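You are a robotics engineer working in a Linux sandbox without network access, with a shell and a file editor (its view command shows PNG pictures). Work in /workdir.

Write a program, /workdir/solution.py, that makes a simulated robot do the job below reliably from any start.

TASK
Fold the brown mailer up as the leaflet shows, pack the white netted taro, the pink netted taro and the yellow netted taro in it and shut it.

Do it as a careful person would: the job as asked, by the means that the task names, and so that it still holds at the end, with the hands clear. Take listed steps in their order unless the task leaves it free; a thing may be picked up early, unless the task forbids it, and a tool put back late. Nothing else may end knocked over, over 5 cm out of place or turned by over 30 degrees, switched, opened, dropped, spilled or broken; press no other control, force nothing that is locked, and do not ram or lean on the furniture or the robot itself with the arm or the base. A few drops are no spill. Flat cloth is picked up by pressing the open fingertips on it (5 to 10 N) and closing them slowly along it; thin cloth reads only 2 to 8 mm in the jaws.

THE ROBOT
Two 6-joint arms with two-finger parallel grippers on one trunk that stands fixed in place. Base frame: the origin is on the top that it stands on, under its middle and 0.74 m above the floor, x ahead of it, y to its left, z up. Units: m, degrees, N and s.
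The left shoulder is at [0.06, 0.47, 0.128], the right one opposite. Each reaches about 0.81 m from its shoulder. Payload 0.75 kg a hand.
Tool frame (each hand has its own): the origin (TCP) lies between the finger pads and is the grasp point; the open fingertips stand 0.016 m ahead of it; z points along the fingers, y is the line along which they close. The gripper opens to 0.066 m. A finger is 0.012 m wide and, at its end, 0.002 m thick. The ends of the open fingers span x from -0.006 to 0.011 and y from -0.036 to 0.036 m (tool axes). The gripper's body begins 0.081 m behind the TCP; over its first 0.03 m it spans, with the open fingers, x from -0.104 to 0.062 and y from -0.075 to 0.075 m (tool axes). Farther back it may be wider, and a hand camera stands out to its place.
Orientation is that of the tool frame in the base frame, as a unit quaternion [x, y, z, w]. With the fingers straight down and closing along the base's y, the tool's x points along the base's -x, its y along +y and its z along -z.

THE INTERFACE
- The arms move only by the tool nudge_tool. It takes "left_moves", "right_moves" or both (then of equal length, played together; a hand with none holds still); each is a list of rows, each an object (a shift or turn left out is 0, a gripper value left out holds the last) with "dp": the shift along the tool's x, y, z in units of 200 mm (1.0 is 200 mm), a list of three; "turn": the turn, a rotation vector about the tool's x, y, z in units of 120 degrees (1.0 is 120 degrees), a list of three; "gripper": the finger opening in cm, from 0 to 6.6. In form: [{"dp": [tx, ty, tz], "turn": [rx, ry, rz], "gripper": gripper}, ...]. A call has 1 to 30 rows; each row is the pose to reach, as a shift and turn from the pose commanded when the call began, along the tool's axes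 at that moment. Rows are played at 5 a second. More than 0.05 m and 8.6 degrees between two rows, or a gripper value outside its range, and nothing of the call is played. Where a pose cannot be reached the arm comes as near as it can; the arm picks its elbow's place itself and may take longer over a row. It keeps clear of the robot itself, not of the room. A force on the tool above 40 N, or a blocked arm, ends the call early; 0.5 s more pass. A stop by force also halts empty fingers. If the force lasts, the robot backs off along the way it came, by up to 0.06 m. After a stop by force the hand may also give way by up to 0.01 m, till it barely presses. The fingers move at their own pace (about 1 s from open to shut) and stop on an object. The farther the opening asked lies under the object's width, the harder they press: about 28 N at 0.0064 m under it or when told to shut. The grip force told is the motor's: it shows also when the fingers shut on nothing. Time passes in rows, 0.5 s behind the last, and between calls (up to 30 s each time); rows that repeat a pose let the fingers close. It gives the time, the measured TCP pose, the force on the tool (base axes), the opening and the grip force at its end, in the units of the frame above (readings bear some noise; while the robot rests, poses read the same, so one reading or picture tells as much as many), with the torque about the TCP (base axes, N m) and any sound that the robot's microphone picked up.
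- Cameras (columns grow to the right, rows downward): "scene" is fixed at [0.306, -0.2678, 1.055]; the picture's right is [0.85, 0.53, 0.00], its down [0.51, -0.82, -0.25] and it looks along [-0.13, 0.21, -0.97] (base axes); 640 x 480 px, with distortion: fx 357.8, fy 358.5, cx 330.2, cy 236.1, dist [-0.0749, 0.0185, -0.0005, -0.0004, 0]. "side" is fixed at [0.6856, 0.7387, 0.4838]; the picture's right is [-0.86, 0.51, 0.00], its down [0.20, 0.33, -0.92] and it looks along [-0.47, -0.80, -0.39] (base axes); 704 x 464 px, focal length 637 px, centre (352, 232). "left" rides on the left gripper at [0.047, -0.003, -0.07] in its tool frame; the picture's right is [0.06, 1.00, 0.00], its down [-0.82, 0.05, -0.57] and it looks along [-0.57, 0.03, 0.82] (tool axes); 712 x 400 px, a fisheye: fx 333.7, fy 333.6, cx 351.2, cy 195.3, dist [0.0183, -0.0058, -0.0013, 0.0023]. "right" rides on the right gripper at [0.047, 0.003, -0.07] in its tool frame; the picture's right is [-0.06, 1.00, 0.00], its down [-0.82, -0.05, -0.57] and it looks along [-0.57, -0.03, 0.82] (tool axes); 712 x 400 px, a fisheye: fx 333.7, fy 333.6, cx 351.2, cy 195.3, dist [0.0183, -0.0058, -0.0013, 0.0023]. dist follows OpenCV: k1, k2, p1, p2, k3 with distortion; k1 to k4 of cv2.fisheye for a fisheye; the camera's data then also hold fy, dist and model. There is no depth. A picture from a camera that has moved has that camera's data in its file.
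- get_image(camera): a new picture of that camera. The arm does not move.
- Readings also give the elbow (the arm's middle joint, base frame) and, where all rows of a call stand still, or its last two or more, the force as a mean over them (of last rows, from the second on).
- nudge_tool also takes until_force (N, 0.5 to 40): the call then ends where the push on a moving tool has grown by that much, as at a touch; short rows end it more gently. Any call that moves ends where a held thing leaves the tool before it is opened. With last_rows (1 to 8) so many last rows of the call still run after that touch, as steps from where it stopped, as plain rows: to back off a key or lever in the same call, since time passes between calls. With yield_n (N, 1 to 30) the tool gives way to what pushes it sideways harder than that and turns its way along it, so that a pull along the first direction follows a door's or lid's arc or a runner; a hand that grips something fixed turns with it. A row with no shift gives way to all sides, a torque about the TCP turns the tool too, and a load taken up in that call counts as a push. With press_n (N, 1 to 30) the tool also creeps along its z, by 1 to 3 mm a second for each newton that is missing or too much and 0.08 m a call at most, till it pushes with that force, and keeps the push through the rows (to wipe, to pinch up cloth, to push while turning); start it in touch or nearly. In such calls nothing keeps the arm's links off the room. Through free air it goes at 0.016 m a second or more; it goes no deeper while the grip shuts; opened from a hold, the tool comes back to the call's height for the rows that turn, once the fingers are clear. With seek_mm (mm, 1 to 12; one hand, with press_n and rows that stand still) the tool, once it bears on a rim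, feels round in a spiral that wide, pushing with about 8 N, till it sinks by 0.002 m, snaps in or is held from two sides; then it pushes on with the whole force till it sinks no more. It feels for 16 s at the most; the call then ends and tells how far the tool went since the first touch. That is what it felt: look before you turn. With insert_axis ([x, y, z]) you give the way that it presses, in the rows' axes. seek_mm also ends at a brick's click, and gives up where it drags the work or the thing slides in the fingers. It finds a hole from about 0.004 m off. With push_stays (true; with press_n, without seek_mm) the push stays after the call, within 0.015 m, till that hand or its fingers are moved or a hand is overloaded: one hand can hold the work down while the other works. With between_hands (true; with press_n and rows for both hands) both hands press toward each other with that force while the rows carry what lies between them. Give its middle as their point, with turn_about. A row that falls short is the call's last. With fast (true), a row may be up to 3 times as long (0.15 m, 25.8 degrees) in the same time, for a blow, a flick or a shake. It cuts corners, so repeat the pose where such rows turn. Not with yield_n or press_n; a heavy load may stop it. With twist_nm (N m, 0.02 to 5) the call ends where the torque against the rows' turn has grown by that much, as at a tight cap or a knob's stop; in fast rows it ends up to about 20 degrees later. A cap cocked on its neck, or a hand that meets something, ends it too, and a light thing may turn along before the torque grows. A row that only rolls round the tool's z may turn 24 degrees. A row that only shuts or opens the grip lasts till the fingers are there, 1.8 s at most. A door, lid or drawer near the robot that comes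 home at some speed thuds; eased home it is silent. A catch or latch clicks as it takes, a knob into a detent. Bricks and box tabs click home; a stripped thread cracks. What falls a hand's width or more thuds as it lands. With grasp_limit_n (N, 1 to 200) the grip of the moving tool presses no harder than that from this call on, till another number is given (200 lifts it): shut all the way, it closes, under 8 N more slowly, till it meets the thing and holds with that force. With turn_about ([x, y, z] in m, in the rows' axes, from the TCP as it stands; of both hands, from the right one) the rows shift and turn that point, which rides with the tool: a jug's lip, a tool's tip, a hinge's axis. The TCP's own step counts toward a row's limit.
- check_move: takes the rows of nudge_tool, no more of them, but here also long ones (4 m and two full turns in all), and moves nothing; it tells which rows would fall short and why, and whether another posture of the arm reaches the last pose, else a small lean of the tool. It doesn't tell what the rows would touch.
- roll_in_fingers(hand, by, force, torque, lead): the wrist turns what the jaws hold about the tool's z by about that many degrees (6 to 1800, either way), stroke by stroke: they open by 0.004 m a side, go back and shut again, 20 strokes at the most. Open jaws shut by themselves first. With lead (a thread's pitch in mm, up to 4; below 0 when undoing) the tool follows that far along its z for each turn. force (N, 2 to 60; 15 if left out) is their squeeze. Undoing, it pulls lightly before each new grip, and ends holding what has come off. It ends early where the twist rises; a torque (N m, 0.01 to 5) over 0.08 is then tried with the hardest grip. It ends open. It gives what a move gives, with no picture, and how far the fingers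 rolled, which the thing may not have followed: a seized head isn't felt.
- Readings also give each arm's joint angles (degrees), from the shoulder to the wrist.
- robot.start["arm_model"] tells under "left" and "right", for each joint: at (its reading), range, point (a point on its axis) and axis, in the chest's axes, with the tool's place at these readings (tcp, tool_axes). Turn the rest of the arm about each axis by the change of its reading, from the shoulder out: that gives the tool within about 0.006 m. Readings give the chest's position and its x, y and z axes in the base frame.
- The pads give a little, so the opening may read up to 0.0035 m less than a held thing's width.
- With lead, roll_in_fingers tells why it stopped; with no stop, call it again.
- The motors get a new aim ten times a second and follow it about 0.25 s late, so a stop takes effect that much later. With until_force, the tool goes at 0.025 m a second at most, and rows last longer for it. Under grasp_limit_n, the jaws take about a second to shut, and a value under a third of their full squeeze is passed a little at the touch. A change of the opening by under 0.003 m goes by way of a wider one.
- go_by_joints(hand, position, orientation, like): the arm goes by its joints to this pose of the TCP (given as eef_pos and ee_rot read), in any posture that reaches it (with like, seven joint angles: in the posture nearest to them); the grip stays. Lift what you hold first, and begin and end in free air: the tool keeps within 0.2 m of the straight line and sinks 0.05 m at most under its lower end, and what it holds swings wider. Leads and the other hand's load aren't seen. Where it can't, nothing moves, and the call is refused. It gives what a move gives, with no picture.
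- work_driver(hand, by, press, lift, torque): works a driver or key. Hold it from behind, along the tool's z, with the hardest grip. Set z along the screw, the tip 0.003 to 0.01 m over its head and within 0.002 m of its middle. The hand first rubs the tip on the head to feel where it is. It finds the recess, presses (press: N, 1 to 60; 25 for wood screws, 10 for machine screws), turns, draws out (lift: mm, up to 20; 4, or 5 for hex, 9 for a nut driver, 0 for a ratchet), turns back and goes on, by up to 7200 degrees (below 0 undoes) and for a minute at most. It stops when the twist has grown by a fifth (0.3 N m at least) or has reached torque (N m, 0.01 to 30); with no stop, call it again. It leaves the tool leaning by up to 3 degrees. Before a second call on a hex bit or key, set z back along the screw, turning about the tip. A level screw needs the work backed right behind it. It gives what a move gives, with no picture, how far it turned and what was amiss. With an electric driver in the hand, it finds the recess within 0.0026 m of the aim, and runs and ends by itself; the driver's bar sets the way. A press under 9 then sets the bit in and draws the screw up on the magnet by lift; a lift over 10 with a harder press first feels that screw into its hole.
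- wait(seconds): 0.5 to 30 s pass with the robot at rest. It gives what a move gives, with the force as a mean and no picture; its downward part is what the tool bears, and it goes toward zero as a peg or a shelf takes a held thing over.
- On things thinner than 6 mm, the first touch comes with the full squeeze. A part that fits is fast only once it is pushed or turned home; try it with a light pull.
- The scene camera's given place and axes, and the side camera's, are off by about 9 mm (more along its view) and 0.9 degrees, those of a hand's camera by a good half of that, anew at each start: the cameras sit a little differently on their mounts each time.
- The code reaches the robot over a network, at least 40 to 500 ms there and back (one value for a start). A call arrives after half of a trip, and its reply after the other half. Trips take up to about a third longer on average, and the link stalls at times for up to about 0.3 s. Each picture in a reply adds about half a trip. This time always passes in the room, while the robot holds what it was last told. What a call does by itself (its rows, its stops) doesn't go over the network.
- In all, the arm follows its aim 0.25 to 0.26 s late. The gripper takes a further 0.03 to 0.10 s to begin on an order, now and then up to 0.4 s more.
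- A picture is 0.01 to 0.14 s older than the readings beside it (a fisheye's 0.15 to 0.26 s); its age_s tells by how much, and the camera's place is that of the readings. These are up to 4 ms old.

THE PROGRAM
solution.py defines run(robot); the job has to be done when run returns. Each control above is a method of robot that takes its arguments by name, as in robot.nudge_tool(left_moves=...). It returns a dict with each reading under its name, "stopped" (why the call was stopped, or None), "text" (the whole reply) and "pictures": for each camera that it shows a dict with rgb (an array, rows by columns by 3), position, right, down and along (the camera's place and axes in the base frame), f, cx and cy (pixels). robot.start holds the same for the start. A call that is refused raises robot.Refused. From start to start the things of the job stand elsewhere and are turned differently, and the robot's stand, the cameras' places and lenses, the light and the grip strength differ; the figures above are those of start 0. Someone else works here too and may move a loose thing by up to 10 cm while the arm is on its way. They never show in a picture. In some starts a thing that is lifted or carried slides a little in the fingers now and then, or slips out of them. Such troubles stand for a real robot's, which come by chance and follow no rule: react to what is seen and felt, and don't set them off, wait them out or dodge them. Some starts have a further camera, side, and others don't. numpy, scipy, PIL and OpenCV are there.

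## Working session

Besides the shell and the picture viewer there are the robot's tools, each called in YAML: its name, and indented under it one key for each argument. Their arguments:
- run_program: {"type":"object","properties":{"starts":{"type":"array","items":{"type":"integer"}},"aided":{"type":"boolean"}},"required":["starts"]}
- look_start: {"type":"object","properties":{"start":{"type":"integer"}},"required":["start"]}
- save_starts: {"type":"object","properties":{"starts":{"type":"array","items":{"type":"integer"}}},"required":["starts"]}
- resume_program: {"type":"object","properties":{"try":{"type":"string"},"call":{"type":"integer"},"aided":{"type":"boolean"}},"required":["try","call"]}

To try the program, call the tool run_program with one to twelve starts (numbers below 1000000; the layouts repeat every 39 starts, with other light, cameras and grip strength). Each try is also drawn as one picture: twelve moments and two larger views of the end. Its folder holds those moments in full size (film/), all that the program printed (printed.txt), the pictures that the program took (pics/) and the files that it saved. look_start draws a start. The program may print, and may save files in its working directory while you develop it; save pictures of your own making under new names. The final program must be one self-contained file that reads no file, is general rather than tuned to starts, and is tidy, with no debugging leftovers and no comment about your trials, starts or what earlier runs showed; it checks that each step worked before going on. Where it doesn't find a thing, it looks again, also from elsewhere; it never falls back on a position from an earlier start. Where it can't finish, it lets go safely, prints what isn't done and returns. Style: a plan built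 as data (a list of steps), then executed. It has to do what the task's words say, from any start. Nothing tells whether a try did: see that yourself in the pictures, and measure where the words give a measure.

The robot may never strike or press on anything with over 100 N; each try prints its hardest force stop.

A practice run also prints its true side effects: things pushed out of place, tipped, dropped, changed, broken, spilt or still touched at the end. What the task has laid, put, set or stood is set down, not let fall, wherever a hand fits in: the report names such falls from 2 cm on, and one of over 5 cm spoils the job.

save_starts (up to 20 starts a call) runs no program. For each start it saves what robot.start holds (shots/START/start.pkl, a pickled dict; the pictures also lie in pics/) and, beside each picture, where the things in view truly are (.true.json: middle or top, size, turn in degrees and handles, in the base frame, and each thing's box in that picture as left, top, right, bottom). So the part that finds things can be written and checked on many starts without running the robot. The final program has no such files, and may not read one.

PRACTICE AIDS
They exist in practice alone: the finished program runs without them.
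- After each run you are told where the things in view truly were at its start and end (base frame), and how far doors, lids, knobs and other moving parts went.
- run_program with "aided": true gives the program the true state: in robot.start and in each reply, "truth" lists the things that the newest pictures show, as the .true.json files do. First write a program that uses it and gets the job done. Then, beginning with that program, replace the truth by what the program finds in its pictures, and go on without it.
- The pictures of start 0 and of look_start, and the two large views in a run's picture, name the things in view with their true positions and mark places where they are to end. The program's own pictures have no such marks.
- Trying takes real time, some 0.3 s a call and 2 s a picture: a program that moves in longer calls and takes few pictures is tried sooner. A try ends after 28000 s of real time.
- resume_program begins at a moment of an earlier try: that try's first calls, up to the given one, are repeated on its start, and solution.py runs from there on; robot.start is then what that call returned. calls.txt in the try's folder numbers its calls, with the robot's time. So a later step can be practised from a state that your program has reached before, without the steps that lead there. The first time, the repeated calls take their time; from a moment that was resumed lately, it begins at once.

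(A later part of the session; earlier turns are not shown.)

run_program:
  starts: [108,112,10,3,6,9,12,16]
  aided: true

```text
start 108: the program ran to its end; ended at 1505 s after 932 calls; force stops 0; side effects: none; picture: runs/057_start108/film.png
truly, at the start (base frame, m): brown mailer middle [0.282, -0.074, 0.002], turned 91.0 degrees; white netted taro middle [0.111, -0.352, 0.017], turned 164.0 degrees; brown mailer inside top [0.278, -0.074, 0.003], turned 91.0 degrees; pink netted taro middle [0.081, -0.258, 0.017], turned -180.0 degrees; yellow netted taro middle [0.265, 0.317, 0.018], turned -129.0 degrees; brown mailer right outer wall middle [0.279, 0.056, 0.002], turned to -0.0 degrees (shut 90.0, open 0.0); brown mailer right wall top middle [0.278, 0.091, 0.002], turned to 0.0 degrees (shut 90.0, open 0.0); brown mailer right front ear middle [0.366, 0.048, 0.002], turned to -0.0 degrees (shut 90.0, open 0.0); brown mailer right back ear middle [0.192, 0.044, 0.002], turned to 0.0 degrees (shut 90.0, open 0.0); brown mailer front wall middle [0.369, -0.072, 0.002], turned to -0.0 degrees (shut 90.0, open 0.0); brown mailer right inner wall middle [0.277, 0.125, 0.002], turned to 0.0 degrees (shut 90.0, open 0.0); brown mailer back wall middle [0.194, -0.076, 0.002], turned to -0.0 degrees (shut 90.0, open 0.0); brown mailer right lid wing middle [0.104, 0.032, 0.002], turned to 0.0 degrees (shut 90.0, open 0.0); brown mailer lid middle [0.107, -0.078, 0.002], turned to -0.0 degrees (shut 90.0, open 0.0); brown mailer left outer wall middle [0.285, -0.204, 0.002], turned to -0.0 degrees (shut 90.0, open 0.0); brown mailer left front ear middle [0.371, -0.192, 0.002], turned to -0.0 degrees (shut 90.0, open 0.0)
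truly, at the end (base frame, m): brown mailer middle [0.238, 0.002, 0.002], turned 86.0 degrees; white netted taro middle [0.246, -0.053, 0.02], turned -6.0 degrees; brown mailer inside top [0.234, 0.002, 0.003], turned 86.0 degrees; pink netted taro middle [0.221, 0.003, 0.02], turned 164.0 degrees; yellow netted taro middle [0.247, 0.055, 0.021], turned -178.0 degrees; brown mailer right wall top middle [0.244, 0.097, 0.064], turned to 92.7 degrees (shut 90.0, open 0.0); brown mailer left wall top middle [0.231, -0.093, 0.065], turned to 88.8 degrees (shut 90.0, open 0.0); brown mailer right outer wall middle [0.244, 0.1, 0.033], turned to 89.6 degrees (shut 90.0, open 0.0); brown mailer left outer wall middle [0.231, -0.096, 0.033], turned to 89.6 degrees (shut 90.0, open 0.0); brown mailer left front ear middle [0.266, -0.095, 0.034], turned to 89.5 degrees (shut 90.0, open 0.0); brown mailer right back ear middle [0.213, 0.099, 0.031], turned to 89.5 degrees (shut 90.0, open 0.0); brown mailer right front ear middle [0.278, 0.095, 0.034], turned to 89.5 degrees (shut 90.0, open 0.0); brown mailer right inner wall middle [0.244, 0.093, 0.033], turned to 86.6 degrees (shut 90.0, open 0.0); brown mailer right lid wing middle [0.243, 0.089, 0.039], turned to 89.0 degrees (shut 90.0, open 0.0); brown mailer left inner wall middle [0.232, -0.089, 0.034], turned to 90.5 degrees (shut 90.0, open 0.0); brown mailer left lid wing middle [0.231, -0.085, 0.039], turned to 89.1 degrees (shut 90.0, open 0.0)
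truly, parts that move: brown mailer right outer wall turns from 90 (shut) to 0 (open) degrees: -0 at the start, -0 to 90.6 on the way, 89.6 at the end; brown mailer right wall top turns from 90 (shut) to 0 (open) degrees: 0 at the start, 0 to 99 on the way, 92.7 at the end; brown mailer right front ear turns from 90 (shut) to 0 (open) degrees: -0 at the start, -21.9 to 140.1 on the way, 89.5 at the end; brown mailer right back ear turns from 90 (shut) to 0 (open) degrees: 0 at the start, -34 to 139.3 on the way, 89.5 at the end; brown mailer front wall turns from 90 (shut) to 0 (open) degrees: -0 at the start, -0 to 145.9 on the way, 84.7 at the end; brown mailer right inner wall turns from 90 (shut) to 0 (open) degrees: 0 at the start, 0 to 106.8 on the way, 86.6 at the end; brown mailer back wall turns from 90 (shut) to 0 (open) degrees: -0 at the start, -2.8 to 149.1 on the way, 91.2 at the end; brown mailer right lid wing turns from 90 (shut) to 0 (open) degrees: 0 at the start, 0 to 146 on the way, 89 at the end

start 112: the program ran to its end; ended at 1660 s after 1102 calls; force stops 0; side effects: none; picture: runs/057_start112/film.png
truly, at the start (base frame, m): brown mailer middle [0.223, 0.039, 0.002], turned 76.0 degrees; white netted taro middle [0.156, -0.322, 0.017], turned 163.0 degrees; brown mailer inside top [0.219, 0.04, 0.003], turned 76.0 degrees; pink netted taro middle [0.163, -0.226, 0.017], turned 164.0 degrees; yellow netted taro middle [0.097, 0.325, 0.018], turned -146.0 degrees; brown mailer right front ear middle [0.336, 0.134, 0.002], turned to -0.0 degrees (shut 90.0, open 0.0); brown mailer left front ear middle [0.277, -0.099, 0.002], turned to -0.0 degrees (shut 90.0, open 0.0); brown mailer front wall middle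 [0.308, 0.017, 0.002], turned to 0.0 degrees (shut 90.0, open 0.0); brown mailer right outer wall middle [0.255, 0.165, 0.002], turned to -0.0 degrees (shut 90.0, open 0.0); brown mailer right wall top middle [0.264, 0.199, 0.002], turned to 0.0 degrees (shut 90.0, open 0.0); brown mailer left wall top middle [0.182, -0.121, 0.002], turned to 0.0 degrees (shut 90.0, open 0.0); brown mailer left outer wall middle [0.191, -0.087, 0.002], turned to -0.0 degrees (shut 90.0, open 0.0); brown mailer left inner wall middle [0.173, -0.154, 0.002], turned to 0.0 degrees (shut 90.0, open 0.0); brown mailer right inner wall middle [0.272, 0.232, 0.002], turned to 0.0 degrees (shut 90.0, open 0.0); brown mailer right back ear middle [0.169, 0.177, 0.002], turned to 0.0 degrees (shut 90.0, open 0.0); brown mailer back wall middle [0.137, 0.061, 0.002], turned to -0.0 degrees (shut 90.0, open 0.0)
truly, at the end (base frame, m): brown mailer middle [0.24, 0.003, 0.002], turned 85.0 degrees; white netted taro middle [0.239, -0.052, 0.02], turned 169.0 degrees; brown mailer inside top [0.236, 0.003, 0.003], turned 85.0 degrees; pink netted taro middle [0.225, 0.005, 0.02], turned 169.0 degrees; yellow netted taro middle [0.255, 0.053, 0.021], turned 177.0 degrees; brown mailer right wall top middle [0.248, 0.097, 0.064], turned to 92.7 degrees (shut 90.0, open 0.0); brown mailer left wall top middle [0.232, -0.092, 0.065], turned to 87.3 degrees (shut 90.0, open 0.0); brown mailer right outer wall middle [0.249, 0.101, 0.033], turned to 89.6 degrees (shut 90.0, open 0.0); brown mailer right back ear middle [0.218, 0.1, 0.031], turned to 89.5 degrees (shut 90.0, open 0.0); brown mailer right inner wall middle [0.248, 0.094, 0.033], turned to 86.7 degrees (shut 90.0, open 0.0); brown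 mailer right lid wing middle [0.247, 0.089, 0.039], turned to 89.7 degrees (shut 90.0, open 0.0); brown mailer right front ear middle [0.283, 0.094, 0.034], turned to 89.5 degrees (shut 90.0, open 0.0); brown mailer left front ear middle [0.266, -0.095, 0.034], turned to 89.5 degrees (shut 90.0, open 0.0); brown mailer left outer wall middle [0.232, -0.096, 0.033], turned to 89.6 degrees (shut 90.0, open 0.0); brown mailer left inner wall middle [0.232, -0.088, 0.034], turned to 92.0 degrees (shut 90.0, open 0.0); brown mailer left lid wing middle [0.232, -0.084, 0.039], turned to 90.3 degrees (shut 90.0, open 0.0)
truly, parts that move: brown mailer right front ear turns from 90 (shut) to 0 (open) degrees: -0 at the start, -20.5 to 141.9 on the way, 89.5 at the end; brown mailer left front ear turns from 90 (shut) to 0 (open) degrees: -0 at the start, -20.5 to 142.7 on the way, 89.5 at the end; brown mailer front wall turns from 90 (shut) to 0 (open) degrees: 0 at the start, 0 to 145.4 on the way, 84.7 at the end; brown mailer right outer wall turns from 90 (shut) to 0 (open) degrees: -0 at the start, -0.1 to 90.4 on the way, 89.6 at the end; brown mailer right wall top turns from 90 (shut) to 0 (open) degrees: 0 at the start, 0 to 95.7 on the way, 92.7 at the end; brown mailer left wall top turns from 90 (shut) to 0 (open) degrees: 0 at the start, -0.5 to 92.5 on the way, 87.3 at the end; brown mailer left outer wall turns from 90 (shut) to 0 (open) degrees: -0 at the start, -0 to 91 on the way, 89.6 at the end; brown mailer left inner wall turns from 90 (shut) to 0 (open) degrees: 0 at the start, 0 to 109.7 on the way, 92 at the end

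start 10: the program ran to its end; ended at 1887 s after 1051 calls; force stops 1, the hardest at 40 N; side effects: none; picture: runs/057_start10/film.png
truly, at the start (base frame, m): brown mailer middle [0.277, 0.01, 0.002], turned 118.0 degrees; white netted taro middle [0.263, -0.3, 0.017], turned 152.0 degrees; brown mailer inside top [0.274, 0.008, 0.003], turned 118.0 degrees; pink netted taro middle [0.023, -0.166, 0.017], turned 149.0 degrees; yellow netted taro middle [0.077, 0.286, 0.018], turned -137.0 degrees; brown mailer front wall middle [0.355, 0.051, 0.002], turned to 0.0 degrees (shut 90.0, open 0.0); brown mailer right front ear middle [0.297, 0.157, 0.002], turned to -0.0 degrees (shut 90.0, open 0.0); brown mailer right outer wall middle [0.216, 0.125, 0.002], turned to -0.0 degrees (shut 90.0, open 0.0); brown mailer left front ear middle [0.41, -0.055, 0.002], turned to -0.0 degrees (shut 90.0, open 0.0); brown mailer left wall top middle [0.354, -0.135, 0.002], turned to 0.0 degrees (shut 90.0, open 0.0); brown mailer left outer wall middle [0.338, -0.105, 0.002], turned to -0.0 degrees (shut 90.0, open 0.0); brown mailer left inner wall middle [0.37, -0.166, 0.002], turned to 0.0 degrees (shut 90.0, open 0.0); brown mailer left back ear middle [0.257, -0.136, 0.002], turned to 0.0 degrees (shut 90.0, open 0.0); brown mailer right wall top middle [0.2, 0.156, 0.002], turned to 0.0 degrees (shut 90.0, open 0.0); brown mailer back wall middle [0.199, -0.031, 0.002], turned to -0.0 degrees (shut 90.0, open 0.0); brown mailer right inner wall middle [0.184, 0.186, 0.002], turned to 0.0 degrees (shut 90.0, open 0.0)
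truly, at the end (base frame, m): brown mailer middle [0.235, 0.003, 0.002], turned 88.0 degrees; white netted taro middle [0.244, -0.05, 0.02], turned 170.0 degrees; brown mailer inside top [0.231, 0.003, 0.003], turned 88.0 degrees; pink netted taro middle [0.222, 0.001, 0.02], turned 174.0 degrees; yellow netted taro middle [0.246, 0.047, 0.021], turned -172.0 degrees; brown mailer right wall top middle [0.239, 0.098, 0.064], turned to 92.4 degrees (shut 90.0, open 0.0); brown mailer left wall top middle [0.232, -0.092, 0.065], turned to 84.6 degrees (shut 90.0, open 0.0); brown mailer right outer wall middle [0.239, 0.101, 0.033], turned to 89.6 degrees (shut 90.0, open 0.0); brown mailer left outer wall middle [0.232, -0.095, 0.033], turned to 89.6 degrees (shut 90.0, open 0.0); brown mailer left front ear middle [0.266, -0.093, 0.034], turned to 89.5 degrees (shut 90.0, open 0.0); brown mailer right front ear middle [0.273, 0.097, 0.034], turned to 89.5 degrees (shut 90.0, open 0.0); brown mailer right back ear middle [0.208, 0.099, 0.031], turned to 89.5 degrees (shut 90.0, open 0.0); brown mailer right inner wall middle [0.239, 0.094, 0.033], turned to 87.0 degrees (shut 90.0, open 0.0); brown mailer right lid wing middle [0.238, 0.09, 0.039], turned to 89.0 degrees (shut 90.0, open 0.0); brown mailer left inner wall middle [0.232, -0.088, 0.034], turned to 94.7 degrees (shut 90.0, open 0.0); brown mailer left lid wing middle [0.231, -0.084, 0.039], turned to 89.1 degrees (shut 90.0, open 0.0)
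truly, parts that move: brown mailer front wall turns from 90 (shut) to 0 (open) degrees: 0 at the start, -0.4 to 144.3 on the way, 84.7 at the end; brown mailer right front ear turns from 90 (shut) to 0 (open) degrees: -0 at the start, -17.6 to 138.9 on the way, 89.5 at the end; brown mailer right outer wall turns from 90 (shut) to 0 (open) degrees: -0 at the start, -0.1 to 90.4 on the way, 89.6 at the end; brown mailer left front ear turns from 90 (shut) to 0 (open) degrees: -0 at the start, -17.6 to 137.2 on the way, 89.5 at the end; brown mailer left wall top turns from 90 (shut) to 0 (open) degrees: 0 at the start, 0 to 85.6 on the way, 84.6 at the end; brown mailer left outer wall turns from 90 (shut) to 0 (open) degrees: -0 at the start, -0 to 91.2 on the way, 89.6 at the end; brown mailer left inner wall turns from 90 (shut) to 0 (open) degrees: 0 at the start, -0.2 to 109.7 on the way, 94.7 at the end; brown mailer left back ear turns from 90 (shut) to 0 (open) degrees: 0 at the start, -24.5 to 144.7 on the way, 89.5 at the end

start 3: the program ran to its end; ended at 1480 s after 972 calls; force stops 0; side effects: none; picture: runs/057_start3/film.png
truly, at the start (base frame, m): brown mailer middle [0.204, -0.049, 0.002], turned 53.0 degrees; white netted taro middle [0.289, -0.246, 0.017], turned 167.0 degrees; brown mailer inside top [0.201, -0.046, 0.003], turned 53.0 degrees; pink netted taro middle [0.143, -0.3, 0.017], turned -159.0 degrees; yellow netted taro middle [0.292, 0.206, 0.018], turned 161.0 degrees; brown mailer right front ear middle [0.346, -0.006, 0.002], turned to -0.0 degrees (shut 90.0, open 0.0); brown mailer right outer wall middle [0.283, 0.054, 0.002], turned to -0.0 degrees (shut 90.0, open 0.0); brown mailer right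 wall top middle [0.304, 0.082, 0.002], turned to 0.0 degrees (shut 90.0, open 0.0); brown mailer front wall middle [0.274, -0.102, 0.002], turned to 0.0 degrees (shut 90.0, open 0.0); brown mailer right inner wall middle [0.325, 0.109, 0.002], turned to 0.0 degrees (shut 90.0, open 0.0); brown mailer right back ear middle [0.208, 0.099, 0.002], turned to 0.0 degrees (shut 90.0, open 0.0); brown mailer back wall middle [0.134, 0.005, 0.002], turned to -0.0 degrees (shut 90.0, open 0.0); brown mailer left front ear middle [0.2, -0.197, 0.002], turned to -0.0 degrees (shut 90.0, open 0.0); brown mailer right lid wing middle [0.132, 0.145, 0.002], turned to 0.0 degrees (shut 90.0, open 0.0); brown mailer left outer wall middle [0.125, -0.152, 0.002], turned to -0.0 degrees (shut 90.0, open 0.0); brown mailer lid middle [0.066, 0.057, 0.002], turned to -0.0 degrees (shut 90.0, open 0.0)
truly, at the end (base frame, m): brown mailer middle [0.247, 0.001, 0.002], turned 83.0 degrees; white netted taro middle [0.246, -0.056, 0.02], turned 165.0 degrees; brown mailer inside top [0.243, 0.002, 0.003], turned 83.0 degrees; pink netted taro middle [0.231, 0.002, 0.02], turned 166.0 degrees; yellow netted taro middle [0.259, 0.063, 0.021], turned 179.0 degrees; brown mailer right wall top middle [0.258, 0.096, 0.065], turned to 90.1 degrees (shut 90.0, open 0.0); brown mailer left wall top middle [0.235, -0.093, 0.065], turned to 89.3 degrees (shut 90.0, open 0.0); brown mailer right outer wall middle [0.259, 0.099, 0.033], turned to 89.6 degrees (shut 90.0, open 0.0); brown mailer right back ear middle [0.228, 0.099, 0.031], turned to 89.5 degrees (shut 90.0, open 0.0); brown mailer right inner wall middle [0.258, 0.092, 0.034], turned to 89.3 degrees (shut 90.0, open 0.0); brown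 mailer right lid wing middle [0.256, 0.087, 0.039], turned to 90.1 degrees (shut 90.0, open 0.0); brown mailer right front ear middle [0.293, 0.091, 0.034], turned to 89.5 degrees (shut 90.0, open 0.0); brown mailer left front ear middle [0.269, -0.098, 0.034], turned to 89.5 degrees (shut 90.0, open 0.0); brown mailer left outer wall middle [0.235, -0.097, 0.033], turned to 89.6 degrees (shut 90.0, open 0.0); brown mailer left inner wall middle [0.236, -0.09, 0.034], turned to 90.1 degrees (shut 90.0, open 0.0); brown mailer left lid wing middle [0.235, -0.086, 0.039], turned to 89.1 degrees (shut 90.0, open 0.0)
truly, parts that move: brown mailer right front ear turns from 90 (shut) to 0 (open) degrees: -0 at the start, -24.2 to 142.1 on the way, 89.5 at the end; brown mailer right outer wall turns from 90 (shut) to 0 (open) degrees: -0 at the start, -0.1 to 90.4 on the way, 89.6 at the end; brown mailer right wall top turns from 90 (shut) to 0 (open) degrees: 0 at the start, 0 to 99.1 on the way, 90.1 at the end; brown mailer front wall turns from 90 (shut) to 0 (open) degrees: 0 at the start, 0 to 146.7 on the way, 84.2 at the end; brown mailer right inner wall turns from 90 (shut) to 0 (open) degrees: 0 at the start, 0 to 109.5 on the way, 89.3 at the end; brown mailer right back ear turns from 90 (shut) to 0 (open) degrees: 0 at the start, -33.1 to 140.3 on the way, 89.5 at the end; brown mailer back wall turns from 90 (shut) to 0 (open) degrees: -0 at the start, -0 to 149.3 on the way, 91.2 at the end; brown mailer left front ear turns from 90 (shut) to 0 (open) degrees: -0 at the start, -24.2 to 142.3 on the way, 89.5 at the end

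start 6: the program ran to its end; ended at 1517 s after 915 calls; force stops 0; side effects: none; picture: runs/057_start6/film.png
truly, at the start (base frame, m): brown mailer middle [0.242, -0.009, 0.002], turned 87.0 degrees; white netted taro middle [0.17, -0.352, 0.017], turned 163.0 degrees; brown mailer inside top [0.238, -0.009, 0.003], turned 87.0 degrees; pink netted taro middle [0.031, -0.23, 0.017], turned 146.0 degrees; yellow netted taro middle [0.046, 0.275, 0.018], turned 176.0 degrees; brown mailer front wall middle [0.329, -0.014, 0.002], turned to 0.0 degrees (shut 90.0, open 0.0); brown mailer left front ear middle [0.321, -0.134, 0.002], turned to -0.0 degrees (shut 90.0, open 0.0); brown mailer right front ear middle [0.335, 0.105, 0.002], turned to -0.0 degrees (shut 90.0, open 0.0); brown mailer back wall middle [0.154, -0.004, 0.002], turned to -0.0 degrees (shut 90.0, open 0.0); brown mailer left outer wall middle [0.234, -0.139, 0.002], turned to -0.0 degrees (shut 90.0, open 0.0); brown mailer right outer wall middle [0.249, 0.12, 0.002], turned to -0.0 degrees (shut 90.0, open 0.0); brown mailer left wall top middle [0.232, -0.174, 0.002], turned to 0.0 degrees (shut 90.0, open 0.0); brown mailer right wall top middle [0.251, 0.155, 0.002], turned to 0.0 degrees (shut 90.0, open 0.0); brown mailer left back ear middle [0.148, -0.124, 0.002], turned to 0.0 degrees (shut 90.0, open 0.0); brown mailer right back ear middle [0.162, 0.115, 0.002], turned to 0.0 degrees (shut 90.0, open 0.0); brown mailer left inner wall middle [0.23, -0.208, 0.002], turned to 0.0 degrees (shut 90.0, open 0.0)
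truly, at the end (base frame, m): brown mailer middle [0.243, 0.01, 0.002], turned 87.0 degrees; white netted taro middle [0.247, -0.051, 0.02], turned 175.0 degrees; brown mailer inside top [0.239, 0.01, 0.003], turned 87.0 degrees; pink netted taro middle [0.221, 0.012, 0.02], turned 169.0 degrees; yellow netted taro middle [0.251, 0.06, 0.021], turned 179.0 degrees; brown mailer right wall top middle [0.248, 0.105, 0.065], turned to 90.3 degrees (shut 90.0, open 0.0); brown mailer right outer wall middle [0.248, 0.108, 0.033], turned to 89.6 degrees (shut 90.0, open 0.0); brown mailer left wall top middle [0.238, -0.085, 0.064], turned to 93.0 degrees (shut 90.0, open 0.0); brown mailer right back ear middle [0.217, 0.106, 0.031], turned to 89.5 degrees (shut 90.0, open 0.0); brown mailer right inner wall middle [0.248, 0.101, 0.034], turned to 89.0 degrees (shut 90.0, open 0.0); brown mailer right front ear middle [0.282, 0.103, 0.034], turned to 89.5 degrees (shut 90.0, open 0.0); brown mailer right lid wing middle [0.247, 0.097, 0.039], turned to 89.0 degrees (shut 90.0, open 0.0); brown mailer left outer wall middle [0.238, -0.089, 0.033], turned to 89.6 degrees (shut 90.0, open 0.0); brown mailer left front ear middle [0.272, -0.087, 0.034], turned to 89.5 degrees (shut 90.0, open 0.0); brown mailer left inner wall middle [0.238, -0.082, 0.033], turned to 86.3 degrees (shut 90.0, open 0.0); brown mailer left lid wing middle [0.238, -0.078, 0.039], turned to 89.0 degrees (shut 90.0, open 0.0)
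truly, parts that move: brown mailer front wall turns from 90 (shut) to 0 (open) degrees: 0 at the start, 0 to 146.8 on the way, 84.8 at the end; brown mailer left front ear turns from 90 (shut) to 0 (open) degrees: -0 at the start, -24.4 to 138.7 on the way, 89.5 at the end; brown mailer right front ear turns from 90 (shut) to 0 (open) degrees: -0 at the start, -24.4 to 141.9 on the way, 89.5 at the end; brown mailer back wall turns from 90 (shut) to 0 (open) degrees: -0 at the start, -4.9 to 148.7 on the way, 91.2 at the end; brown mailer left outer wall turns from 90 (shut) to 0 (open) degrees: -0 at the start, -0 to 90.4 on the way, 89.6 at the end; brown mailer right outer wall turns from 90 (shut) to 0 (open) degrees: -0 at the start, -0 to 90.4 on the way, 89.6 at the end; brown mailer left wall top turns from 90 (shut) to 0 (open) degrees: 0 at the start, 0 to 98.2 on the way, 93 at the end; brown mailer right wall top turns from 90 (shut) to 0 (open) degrees: 0 at the start, 0 to 98 on the way, 90.3 at the end

start 9: the program ran to its end; ended at 1868 s after 1003 calls; force stops 0; side effects: none; picture: runs/057_start9/film.png
truly, at the start (base frame, m): brown mailer middle [0.168, 0.029, 0.002], turned 116.0 degrees; white netted taro middle [0.209, -0.334, 0.017], turned 139.0 degrees; brown mailer inside top [0.164, 0.027, 0.003], turned 116.0 degrees; pink netted taro middle [0.057, -0.274, 0.017], turned 164.0 degrees; yellow netted taro middle [0.101, 0.312, 0.018], turned 171.0 degrees; brown mailer front wall middle [0.247, 0.067, 0.002], turned to -0.0 degrees (shut 90.0, open 0.0); brown mailer left front ear middle [0.298, -0.041, 0.002], turned to -0.0 degrees (shut 90.0, open 0.0); brown mailer left outer wall middle [0.225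, -0.088, 0.002], turned to -0.0 degrees (shut 90.0, open 0.0); brown mailer right front ear middle [0.193, 0.175, 0.002], turned to -0.0 degrees (shut 90.0, open 0.0); brown mailer left inner wall middle [0.255, -0.15, 0.002], turned to 0.0 degrees (shut 90.0, open 0.0); brown mailer left wall top middle [0.24, -0.119, 0.002], turned to 0.0 degrees (shut 90.0, open 0.0); brown mailer right outer wall middle [0.111, 0.146, 0.002], turned to -0.0 degrees (shut 90.0, open 0.0); brown mailer back wall middle [0.088, -0.01, 0.002], turned to -0.0 degrees (shut 90.0, open 0.0); brown mailer left back ear middle [0.142, -0.117, 0.002], turned to 0.0 degrees (shut 90.0, open 0.0); brown mailer right wall top middle [0.096, 0.177, 0.002], turned to 0.0 degrees (shut 90.0, open 0.0); brown mailer right inner wall middle [0.081, 0.208, 0.002], turned to 0.0 degrees (shut 90.0, open 0.0)
truly, at the end (base frame, m): brown mailer middle [0.25, 0.0, 0.002], turned 86.0 degrees; white netted taro middle [0.252, -0.055, 0.02], turned 165.0 degrees; brown mailer inside top [0.246, 0.0, 0.003], turned 86.0 degrees; pink netted taro middle [0.237, 0.003, 0.02], turned 174.0 degrees; yellow netted taro middle [0.264, 0.053, 0.021], turned -180.0 degrees; brown mailer left wall top middle [0.243, -0.095, 0.064], turned to 92.4 degrees (shut 90.0, open 0.0); brown mailer right wall top middle [0.256, 0.095, 0.064], turned to 91.4 degrees (shut 90.0, open 0.0); brown mailer left outer wall middle [0.243, -0.098, 0.033], turned to 89.6 degrees (shut 90.0, open 0.0); brown mailer left front ear middle [0.277, -0.097, 0.034], turned to 89.5 degrees (shut 90.0, open 0.0); brown mailer right outer wall middle [0.256, 0.098, 0.033], turned to 89.6 degrees (shut 90.0, open 0.0); brown mailer left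 inner wall middle [0.244, -0.091, 0.033], turned to 86.9 degrees (shut 90.0, open 0.0); brown mailer left lid wing middle [0.243, -0.087, 0.039], turned to 89.0 degrees (shut 90.0, open 0.0); brown mailer right back ear middle [0.225, 0.097, 0.031], turned to 89.5 degrees (shut 90.0, open 0.0); brown mailer right front ear middle [0.29, 0.093, 0.034], turned to 89.5 degrees (shut 90.0, open 0.0); brown mailer right inner wall middle [0.256, 0.091, 0.033], turned to 87.9 degrees (shut 90.0, open 0.0); brown mailer left back ear middle [0.213, -0.093, 0.031], turned to 89.5 degrees (shut 90.0, open 0.0)
truly, parts that move: brown mailer front wall turns from 90 (shut) to 0 (open) degrees: -0 at the start, -0 to 145.8 on the way, 85.6 at the end; brown mailer left front ear turns from 90 (shut) to 0 (open) degrees: -0 at the start, -21.6 to 138.9 on the way, 89.5 at the end; brown mailer left outer wall turns from 90 (shut) to 0 (open) degrees: -0 at the start, -0.1 to 90.4 on the way, 89.6 at the end; brown mailer right front ear turns from 90 (shut) to 0 (open) degrees: -0 at the start, -21.6 to 135.3 on the way, 89.5 at the end; brown mailer left inner wall turns from 90 (shut) to 0 (open) degrees: 0 at the start, 0 to 108.5 on the way, 86.9 at the end; brown mailer left wall top turns from 90 (shut) to 0 (open) degrees: 0 at the start, 0 to 98.5 on the way, 92.4 at the end; brown mailer right outer wall turns from 90 (shut) to 0 (open) degrees: -0 at the start, -0.1 to 90.4 on the way, 89.6 at the end; brown mailer back wall turns from 90 (shut) to 0 (open) degrees: -0 at the start, -1.9 to 148.9 on the way, 91.2 at the end

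start 12: the program ran to its end; ended at 1509 s after 980 calls; force stops 0; side effects: none; picture: runs/057_start12/film.png
truly, at the start (base frame, m): brown mailer middle [0.239, -0.016, 0.002], turned 103.0 degrees; white netted taro middle [0.169, -0.199, 0.017], turned 155.0 degrees; brown mailer inside top [0.235, -0.017, 0.003], turned 103.0 degrees; pink netted taro middle [0.015, -0.249, 0.017], turned -179.0 degrees; yellow netted taro middle [0.276, 0.207, 0.018], turned -143.0 degrees; brown mailer front wall middle [0.324, 0.004, 0.002], turned to 0.0 degrees (shut 90.0, open 0.0); brown mailer right front ear middle [0.296, 0.121, 0.002], turned to -0.0 degrees (shut 90.0, open 0.0); brown mailer left front ear middle [0.351, -0.113, 0.002], turned to -0.0 degrees (shut 90.0, open 0.0); brown mailer right outer wall middle [0.209, 0.11, 0.002], turned to -0.0 degrees (shut 90.0, open 0.0); brown mailer right wall top middle [0.201, 0.144, 0.002], turned to 0.0 degrees (shut 90.0, open 0.0); brown mailer left outer wall middle [0.269, -0.143, 0.002], turned to -0.0 degrees (shut 90.0, open 0.0); brown mailer right inner wall middle [0.193, 0.178, 0.002], turned to 0.0 degrees (shut 90.0, open 0.0); brown mailer back wall middle [0.153, -0.036, 0.002], turned to -0.0 degrees (shut 90.0, open 0.0); brown mailer left inner wall middle [0.285, -0.21, 0.002], turned to 0.0 degrees (shut 90.0, open 0.0); brown mailer right back ear middle [0.127, 0.081, 0.002], turned to 0.0 degrees (shut 90.0, open 0.0); brown mailer left wall top middle [0.277, -0.176, 0.002], turned to 0.0 degrees (shut 90.0, open 0.0)
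truly, at the end (base frame, m): brown mailer middle [0.242, -0.002, 0.002], turned 90.0 degrees; white netted taro middle [0.245, -0.056, 0.02], turned 174.0 degrees; brown mailer inside top [0.238, -0.003, 0.003], turned 90.0 degrees; pink netted taro middle [0.226, 0.0, 0.02], turned 165.0 degrees; yellow netted taro middle [0.247, 0.061, 0.021], turned -178.0 degrees; brown mailer left wall top middle [0.242, -0.098, 0.064], turned to 92.0 degrees (shut 90.0, open 0.0); brown mailer right wall top middle [0.241, 0.093, 0.064], turned to 93.5 degrees (shut 90.0, open 0.0); brown mailer left outer wall middle [0.242, -0.101, 0.033], turned to 89.6 degrees (shut 90.0, open 0.0); brown mailer left front ear middle [0.276, -0.098, 0.034], turned to 89.5 degrees (shut 90.0, open 0.0); brown mailer left inner wall middle [0.242, -0.094, 0.033], turned to 87.4 degrees (shut 90.0, open 0.0); brown mailer left lid wing middle [0.241, -0.09, 0.039], turned to 89.4 degrees (shut 90.0, open 0.0); brown mailer right outer wall middle [0.241, 0.096, 0.033], turned to 89.6 degrees (shut 90.0, open 0.0); brown mailer left back ear middle [0.211, -0.098, 0.031], turned to 89.5 degrees (shut 90.0, open 0.0); brown mailer right front ear middle [0.275, 0.093, 0.034], turned to 89.5 degrees (shut 90.0, open 0.0); brown mailer right inner wall middle [0.241, 0.089, 0.033], turned to 85.9 degrees (shut 90.0, open 0.0); brown mailer right lid wing middle [0.24, 0.085, 0.039], turned to 89.0 degrees (shut 90.0, open 0.0)
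truly, parts that move: brown mailer front wall turns from 90 (shut) to 0 (open) degrees: 0 at the start, 0 to 145.9 on the way, 85.4 at the end; brown mailer right front ear turns from 90 (shut) to 0 (open) degrees: -0 at the start, -21.8 to 144.5 on the way, 89.5 at the end; brown mailer left front ear turns from 90 (shut) to 0 (open) degrees: -0 at the start, -21.8 to 142.6 on the way, 89.5 at the end; brown mailer right outer wall turns from 90 (shut) to 0 (open) degrees: -0 at the start, -0 to 90.4 on the way, 89.6 at the end; brown mailer right wall top turns from 90 (shut) to 0 (open) degrees: 0 at the start, 0 to 98 on the way, 93.5 at the end; brown mailer left outer wall turns from 90 (shut) to 0 (open) degrees: -0 at the start, -0 to 90.4 on the way, 89.6 at the end; brown mailer right inner wall turns from 90 (shut) to 0 (open) degrees: 0 at the start, -0.1 to 98.6 on the way, 85.9 at the end; brown mailer back wall turns from 90 (shut) to 0 (open) degrees: -0 at the start, -0.7 to 149.4 on the way, 91.2 at the end

start 16: the program ran to its end; ended at 2454 s after 1391 calls; force stops 1, the hardest at 40 N; side effects: none; picture: runs/057_start16/film.png
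truly, at the start (base frame, m): brown mailer middle [0.17, -0.066, 0.002], turned 78.0 degrees; white netted taro middle [0.219, -0.407, 0.017], turned 147.0 degrees; brown mailer inside top [0.166, -0.065, 0.003], turned 78.0 degrees; pink netted taro middle [0.005, -0.288, 0.017], turned 165.0 degrees; yellow netted taro middle [0.016, 0.196, 0.018], turned -164.0 degrees; brown mailer left front ear middle [0.23, -0.201, 0.002], turned to -0.0 degrees (shut 90.0, open 0.0); brown mailer left inner wall middle [0.129, -0.261, 0.002], turned to 0.0 degrees (shut 90.0, open 0.0); brown mailer left wall top middle [0.136, -0.227, 0.002], turned to 0.0 degrees (shut 90.0, open 0.0); brown mailer left outer wall middle [0.143, -0.193, 0.002], turned to -0.0 degrees (shut 90.0, open 0.0)
truly, at the end (base frame, m): brown mailer middle [0.245, 0.002, 0.002], turned 89.0 degrees; white netted taro middle [0.257, -0.051, 0.02], turned 169.0 degrees; pink netted taro middle [0.231, 0.005, 0.02], turned 174.0 degrees; yellow netted taro middle [0.258, 0.064, 0.021], turned 180.0 degrees; brown mailer right wall top middle [0.247, 0.098, 0.065], turned to 90.6 degrees (shut 90.0, open 0.0); brown mailer left wall top middle [0.243, -0.093, 0.065], turned to 83.9 degrees (shut 90.0, open 0.0); brown mailer right outer wall middle [0.247, 0.101, 0.033], turned to 89.6 degrees (shut 90.0, open 0.0); brown mailer left outer wall middle [0.243, -0.096, 0.033], turned to 89.6 degrees (shut 90.0, open 0.0); brown mailer right front ear middle [0.282, 0.097, 0.034], turned to 89.5 degrees (shut 90.0, open 0.0); brown mailer right back ear middle [0.216, 0.098, 0.031], turned to 89.5 degrees (shut 90.0, open 0.0); brown mailer right inner wall middle [0.247, 0.094, 0.033], turned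 to 88.8 degrees (shut 90.0, open 0.0); brown mailer left front ear middle [0.278, -0.093, 0.034], turned to 89.5 degrees (shut 90.0, open 0.0); brown mailer right lid wing middle [0.246, 0.089, 0.039], turned to 89.9 degrees (shut 90.0, open 0.0); brown mailer left inner wall middle [0.243, -0.089, 0.034], turned to 95.4 degrees (shut 90.0, open 0.0); brown mailer left lid wing middle [0.243, -0.085, 0.039], turned to 89.1 degrees (shut 90.0, open 0.0); brown mailer left back ear middle [0.212, -0.092, 0.031], turned to 89.5 degrees (shut 90.0, open 0.0)
truly, parts that move: brown mailer left front ear turns from 90 (shut) to 0 (open) degrees: -0 at the start, -20 to 136.7 on the way, 89.5 at the end; brown mailer left inner wall turns from 90 (shut) to 0 (open) degrees: 0 at the start, 0 to 110.2 on the way, 95.4 at the end; brown mailer left wall top turns from 90 (shut) to 0 (open) degrees: 0 at the start, 0 to 89.1 on the way, 83.9 at the end; brown mailer left outer wall turns from 90 (shut) to 0 (open) degrees: -0 at the start, -0.1 to 90.4 on the way, 89.6 at the end; brown mailer right inner wall turns from 90 (shut) to 0 (open) degrees: 0 at the start, 0 to 106.1 on the way, 88.8 at the end; brown mailer right wall top turns from 90 (shut) to 0 (open) degrees: 0 at the start, 0 to 94.3 on the way, 90.6 at the end; brown mailer right outer wall turns from 90 (shut) to 0 (open) degrees: -0 at the start, -0 to 90.5 on the way, 89.6 at the end; brown mailer right back ear turns from 90 (shut) to 0 (open) degrees: 0 at the start, -34 to 143.3 on the way, 89.5 at the end
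```

```bash
cd /workdir && for d in runs/057_*; do echo "== $d"; grep -i -E "trouble|not done|folded, packed|cannot|stop" $d/printed.txt | cut -c1-260; done; cat lg.py
```

```text
== runs/057_start10
== runs/057_start108
== runs/057_start112
== runs/057_start12
== runs/057_start16
== runs/057_start3
== runs/057_start6
== runs/057_start9
"""lg.py RUN [START] [first] [last]: troubles of all starts, or part of one log"""
import sys,glob,re
run=int(sys.argv[1])
if len(sys.argv)==2:
    for f in sorted(glob.glob(f'runs/{run:03d}_start*/log.txt')):
        print('--',f.split('/')[1]);k=''
        for l in open(f):
            if l.startswith('=='): k=l.split()[1]
            elif re.match('Trouble|GAVE|CRASH|END|ALL',l) or 'stopped' in l and 'left the tool' not in l: print(' ',k,re.sub('Trouble in ".*?": ','',l.strip())[:230])
else:
    a=int(sys.argv[3]) if len(sys.argv)>3 else 0;b=int(sys.argv[4]) if len(sys.argv)>4 else a if len(sys.argv)>3 else 99;k=0
    for l in open(f'runs/{run:03d}_start{sys.argv[2]}/log.txt'):
        if l.startswith('=='): k=int(l.split()[1])
        if a<=k<=b: print(l.rstrip()[:170])
```

```bash
cd /workdir && python lg.py 57
```

```text
-- 057_start10
  16 #457 stopped stopped in row 5 (right hand): the force on the tool passed its limit at 40 N (the readings are from after the
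  16 EXC Failed('a move was stopped: stopped in row 5 (right hand): t ['roll_side:1325', 'go:299']
  16 a move was stopped: stopped in row 5 (right hand): the force on the tool passed its limit at 40 N (the readings are from after the stop); the commanded pose is now the measured one
  27 ALL DONE
  27 END {'front': 85, 'fe+': 90, 'o+': 90, 'fe-': 90, 't-': 85, 'o-': 90, 'i-': 95, 'be-': 90, 't+': 92, 'back': 91, 'i+': 87, 'w-': 89, 'be+': 90, 'lid': 91, 'w+': 89, 'tuck': 88} ['(-53 -11 82)', '(-2 13 86)', '(44 -9 100)']
-- 057_start108
  27 ALL DONE
  27 END {'o+': 90, 't+': 93, 'fe+': 90, 'be+': 90, 'front': 85, 'i+': 87, 'back': 91, 'w+': 89, 'lid': 91, 'o-': 90, 'fe-': 90, 'i-': 90, 't-': 89, 'be-': 90, 'w-': 89, 'tuck': 88} ['(-54 -12 -92)', '(-0 17 78)', '(54 -6 96)']
-- 057_start112
  16 EXC Failed('a move was stopped: a hand is held back') ['roll_side:1321', 'go:299']
  16 a move was stopped: a hand is held back
  27 ALL DONE
  27 END {'fe+': 90, 'fe-': 90, 'front': 85, 'o+': 90, 't+': 93, 't-': 87, 'o-': 90, 'i-': 92, 'i+': 87, 'be+': 90, 'back': 91, 'w+': 90, 'lid': 91, 'tuck': 88, 'be-': 90, 'w-': 90} ['(-55 -3 84)', '(1 15 84)', '(51 -10 92)']
-- 057_start12
  27 ALL DONE
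  27 END {'front': 85, 'fe+': 90, 'fe-': 90, 'o+': 90, 't+': 94, 'o-': 90, 'i+': 86, 'back': 91, 'i-': 87, 'be+': 90, 't-': 92, 'be-': 90, 'w-': 89, 'w+': 89, 'lid': 91, 'tuck': 88} ['(-54 -3 84)', '(2 16 75)', '(63 -6 92)']
-- 057_start16
  24 #1243 stopped stopped in row 2 (left hand): the force on the tool passed its limit at 40 N (the readings are from after the
  24 EXC Failed('a move was stopped: stopped in row 2 (left hand): th ['fold_wing:1428', 'go:299']
  24 a move was stopped: stopped in row 2 (left hand): the force on the tool passed its limit at 40 N (the readings are from after the stop); the commanded pose is now the measured one
  27 ALL DONE
  27 END {'fe-': 90, 'i-': 95, 't-': 84, 'o-': 90, 'i+': 89, 't+': 91, 'o+': 90, 'be+': 90, 'fe+': 90, 'w+': 90, 'front': 84, 'be-': 90, 'back': 91, 'lid': 91, 'w-': 89, 'tuck': 88} ['(-53 -13 80)', '(2 14 85)', '(62 -12 91)']
-- 057_start3
  27 ALL DONE
  27 END {'fe+': 90, 'o+': 90, 't+': 90, 'front': 84, 'i+': 89, 'be+': 90, 'back': 91, 'fe-': 90, 'w+': 90, 'o-': 90, 'lid': 91, 'i-': 90, 't-': 89, 'be-': 90, 'tuck': 88, 'w-': 89} ['(-57 -6 82)', '(-1 16 83)', '(63 -4 96)']
-- 057_start6
  27 ALL DONE
  27 END {'front': 85, 'fe-': 90, 'fe+': 90, 'back': 91, 'o-': 90, 'o+': 90, 't-': 93, 't+': 90, 'be-': 90, 'be+': 90, 'i-': 86, 'i+': 89, 'w+': 89, 'lid': 91, 'w-': 89, 'tuck': 88} ['(-60 -7 88)', '(1 22 82)', '(51 -5 92)']
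-- 057_start9
  10 EXC Failed('a move was stopped: a hand is held back') ['raise_back:1220', 'pinch_flat_ear:1208', 'go:299']
  10 a move was stopped: a hand is held back
  27 ALL DONE
  27 END {'front': 86, 'fe-': 90, 'o-': 90, 'fe+': 90, 'i-': 87, 't-': 92, 'o+': 90, 'back': 91, 'be-': 90, 't+': 91, 'i+': 88, 'w-': 89, 'be+': 90, 'lid': 91, 'w+': 89, 'tuck': 88} ['(-55 -6 79)', '(2 13 88)', '(54 -11 94)']
```

```bash
cd /workdir && sed -n '1321p;1325p;1428p;1208p' solution.py; python lg.py 57 10 16 | head -60; echo ......; python lg.py 57 112 16 | head -50; echo .....; python lg.py 57 16 23 24
```

```text
        arms.go({'left': [(grip(0), 8)]}, step=3)
        arms.go({hand: rise[8:] + over}, step=8)
        arms.go({hand: down}, step=8)
        arms.go({hand: [(first, 0)]})
== 16 roll over the right side wall
[look (248 8 85) #437] d(0 -0 0) back=90
[under #445] d(8 -0 1) t8 |e(-1 -1 -1) F(-4 3 1) g0
[risen #448] d(5 -1 1) t-=8 o-=47 i-=8 |e(-0 2 -2) F(-4 3 -1) g0
[top #456] d(17 4 9) fe-=97 t-=1 o-=91 i-=0 be-=121 w-=-3 lid=3 |e(-6 -15 1) F(-18 -7 14) g32
   #457 stopped stopped in row 5 (right hand): the force on the tool passed its limit at 40 N (the readings are from after the
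EXC Failed('a move was stopped: stopped in row 5 (right hand): t ['roll_side:1325', 'go:299']
[exc #457] d(25 1 13) fe-=92 t-=5 be-=100 |e(0 0 0) F(3 -1 2) g4 |e(0 0 0) F(3 -4 1) g43
Trouble in "roll over the right side wall": a move was stopped: stopped in row 5 (right hand): the force on the tool passed its limit at 40 N (the readings are from after
[look (248 25 85) !fe--8 !t-+7 #479] d(0 -0 0) fe-=81 t-=1 o-=50 be-=86
[look (241 3 90) !fe--8 !t-+7 #499] d(0 0 -0) back=86
[look (242 2 90) !fe--8 !t-+8 #511] d(0 -0 0) back=90
[under #519] d(5 -1 0) t8 |e(0 1 -2) F(-3 3 2) g0
[risen #522] d(1 -2 0) o-=57 |e(0 1 1) F(-1 1 -2) g0
   #526 stopped stopped in row 1 (right hand): the held thing left the tool; the commanded pose is now the measured one
[top #531] d(-2 -2 -0) t3 fe-=89 t-=83 o-=87 i-=35 be-=89 back=87 |e(-2 -0 -2) F(-0 -1 3) g34
[dwelt #534] d(0 -4 0) t2 i-=69 |e(1 -2 3) F(3 -2 2) g35
[rolled #536] d(4 -4 -0) t2 t-=71 i-=104 |e(5 -1 5) F(7 -4 6) g13
[squeezed #539] d(-3 -1 -1) t2 o-=90 i-=110 lid=0 |e(-4 3 -6) F(7 -3 -2) g9
[stroke #542] d(-3 -1 -1) t2 |e(-3 2 -3) F(-0 2 3) g9
[stroke #545] d(-2 -2 -1) t2 |e(-2 1 -1) F(0 1 6) g9
[stroke #548] d(-1 -3 -1) t2 t-=75 i-=105 |e(-2 0 2) F(1 1 8) g9
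[stroke #551] d(-0 -4 -1) t1 t-=78 |e(-1 -0 4) F(-0 1 9) g9
[squeezed #557] d(-1 -1 1) i-=102 back=90 |e(-1 -0 1) F(-5 1 1) g9
[stroke #560] d(2 -2 -0) t1 |e(1 -0 1) F(-3 1 4) g9
[stroke #563] d(3 -3 -0) t2 |e(3 -1 3) F(-2 1 8) g9
[stroke #566] d(4 -3 0) t2 |e(3 -2 6) F(-2 -0 12) g9
   #568 heard: click, click
[stroke #569] d(4 -3 0) t2 |e(4 -2 8) F(-5 2 13) g8
[opened #573] d(2 -2 -0) t2 |e(2 -1 1) F(4 -2 -1) g30
[look (243 4 89) !t-+8 !i--8 #581] d(5 -0 -0) t2
[seat #593] d(6 -2 -0) t2 i-=99 |e(3 -1 10) F(-1 1 16) g0
[seat #605] d(7 -2 0) t2 t-=83 |e(2 -0 10) F(-4 2 17) g0
[look (245 4 89) #622] d(0 -0 -0) t-=85 i-=94
......
== 16 roll over the right side wall
[look (241 3 89) #463] d(-0 -0 -0) back=92
[under #468] d(8 1 0) t7 lid=-1 |e(-2 -2 -1) F(-4 3 1) g0
[risen #471] d(3 -1 1) t1 t-=8 o-=48 i-=8 be-=88 |e(-2 2 -2) F(-2 1 -3) g0
EXC Failed('a move was stopped: a hand is held back') ['roll_side:1321', 'go:299']
[exc #474] d(13 5 7) t1 fe-=93 t-=-0 o-=91 i-=1 back=89 lid=5 be-=103 |e(3 4 2) F(12 4 8) g3 |e(-11 -20 -3) F(-13 -3 4) g33
Trouble in "roll over the right side wall": a move was stopped: a hand is held back
[look (245 10 87) #496] d(-0 -1 -0) fe-=85 o-=46 lid=-0 be-=85
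[look (244 9 87) #507] d(-0 -0 0)
[under #512] d(4 -1 1) t9 |e(0 -1 -0) F(-2 3 1) g0
[risen #515] d(1 -2 0) o-=56 |e(0 1 -2) F(-4 3 -0) g0
[top #521] d(-0 -1 0) fe-=89 t-=88 o-=88 i-=27 be-=89 |e(-2 0 -2) F(1 -1 4) g34
[dwelt #524] d(-2 -0 -0) front=85 t-=92 i-=64 |e(-3 1 -1) F(5 -0 -1) g34
[rolled #526] d(-0 -0 1) t-=72 i-=102 |e(2 -0 3) F(6 -2 4) g14
[squeezed #529] d(-0 -0 1) |e(2 -0 -1) F(3 -0 13) g14
[stroke #532] d(-0 -1 1) i-=105 |e(2 0 -1) F(4 -1 11) g14
[stroke #535] d(-1 -0 0) i-=108 |e(-0 1 -4) F(4 -0 8) g11
[stroke #538] d(-2 -0 0) |e(-0 1 -1) F(3 0 14) g11
[stroke #541] d(-2 -0 0) |e(-0 1 2) F(3 -1 18) g11
[squeezed #547] d(-2 1 0) t1 |e(-2 0 -2) F(-2 -1 0) g9
[stroke #550] d(-1 1 1) t1 |e(-1 -1 -0) F(-4 -0 1) g9
[stroke #553] d(-1 1 1) |e(-1 -1 2) F(-3 0 7) g9
[stroke #556] d(-1 1 1) t-=76 i-=104 |e(-1 -1 4) F(-3 0 9) g9
[stroke #559] d(-1 1 0) |e(-1 -1 6) F(-3 -0 9) g9
[squeezed #565] d(-0 1 1) t-=79 i-=101 |e(-1 1 -2) F(-8 3 -1) g8
[stroke #568] d(-0 1 1) |e(-0 1 1) F(-0 -2 8) g8
[stroke #571] d(-0 1 1) |e(-0 1 4) F(-2 -1 12) g8
[stroke #574] d(-0 1 1) |e(-0 1 7) F(-3 0 15) g8
   #576 heard: click, click
[stroke #577] d(-0 1 0) |e(0 1 10) F(-6 1 18) g8
[opened #581] d(-0 1 1) |e(2 -1 1) F(-1 1 1) g30
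[look (243 9 87) !t-+7 #589] d(0 -1 0)
[seat #599] d(-0 -1 0) t-=89 i-=92 |e(1 0 9) F(-2 1 16) g0
[seat #611] d(-0 -1 0) |e(1 1 7) F(-2 1 14) g0
[look (243 8 87) #628] d(-0 -0 0)
.....
== 23 fold in the right wing of the lid
[look (255 -1 91) #1206] d(-1 0 -0) lid=-0
[wing #1215] d(2 1 -0) w-=146 |e(-3 -4 -1) F(1 -3 -3) g0
[look (254 2 91) !w--10 #1230] d(0 -0 -0) w-=87
== 24 fold in the left wing of the lid
[look (254 2 91) !w--10 #1241] d(-0 0 -1)
   #1243 stopped stopped in row 2 (left hand): the force on the tool passed its limit at 40 N (the readings are from after the
EXC Failed('a move was stopped: stopped in row 2 (left hand): th ['fold_wing:1428', 'go:299']
[exc #1243] d(-2 -2 0) |e(0 0 0) F(-3 -2 -1) g33 |e(0 0 0) F(-3 0 -0) g2
Trouble in "fold in the left wing of the lid": a move was stopped: stopped in row 2 (left hand): the force on the tool passed its limit at 40 N (the readings are from aft
[look (256 -0 91) !w--9 #1265] d(-0 0 -0)
[look (256 -2 91) !w--10 #1277] d(-0 1 -1) t1
[wing #1286] d(-1 2 -1) t3 w+=151 |e(2 -6 -1) F(-1 -4 0) g0
[look (253 -1 91) !w--10 #1301] d(0 -0 -0) w+=90
```

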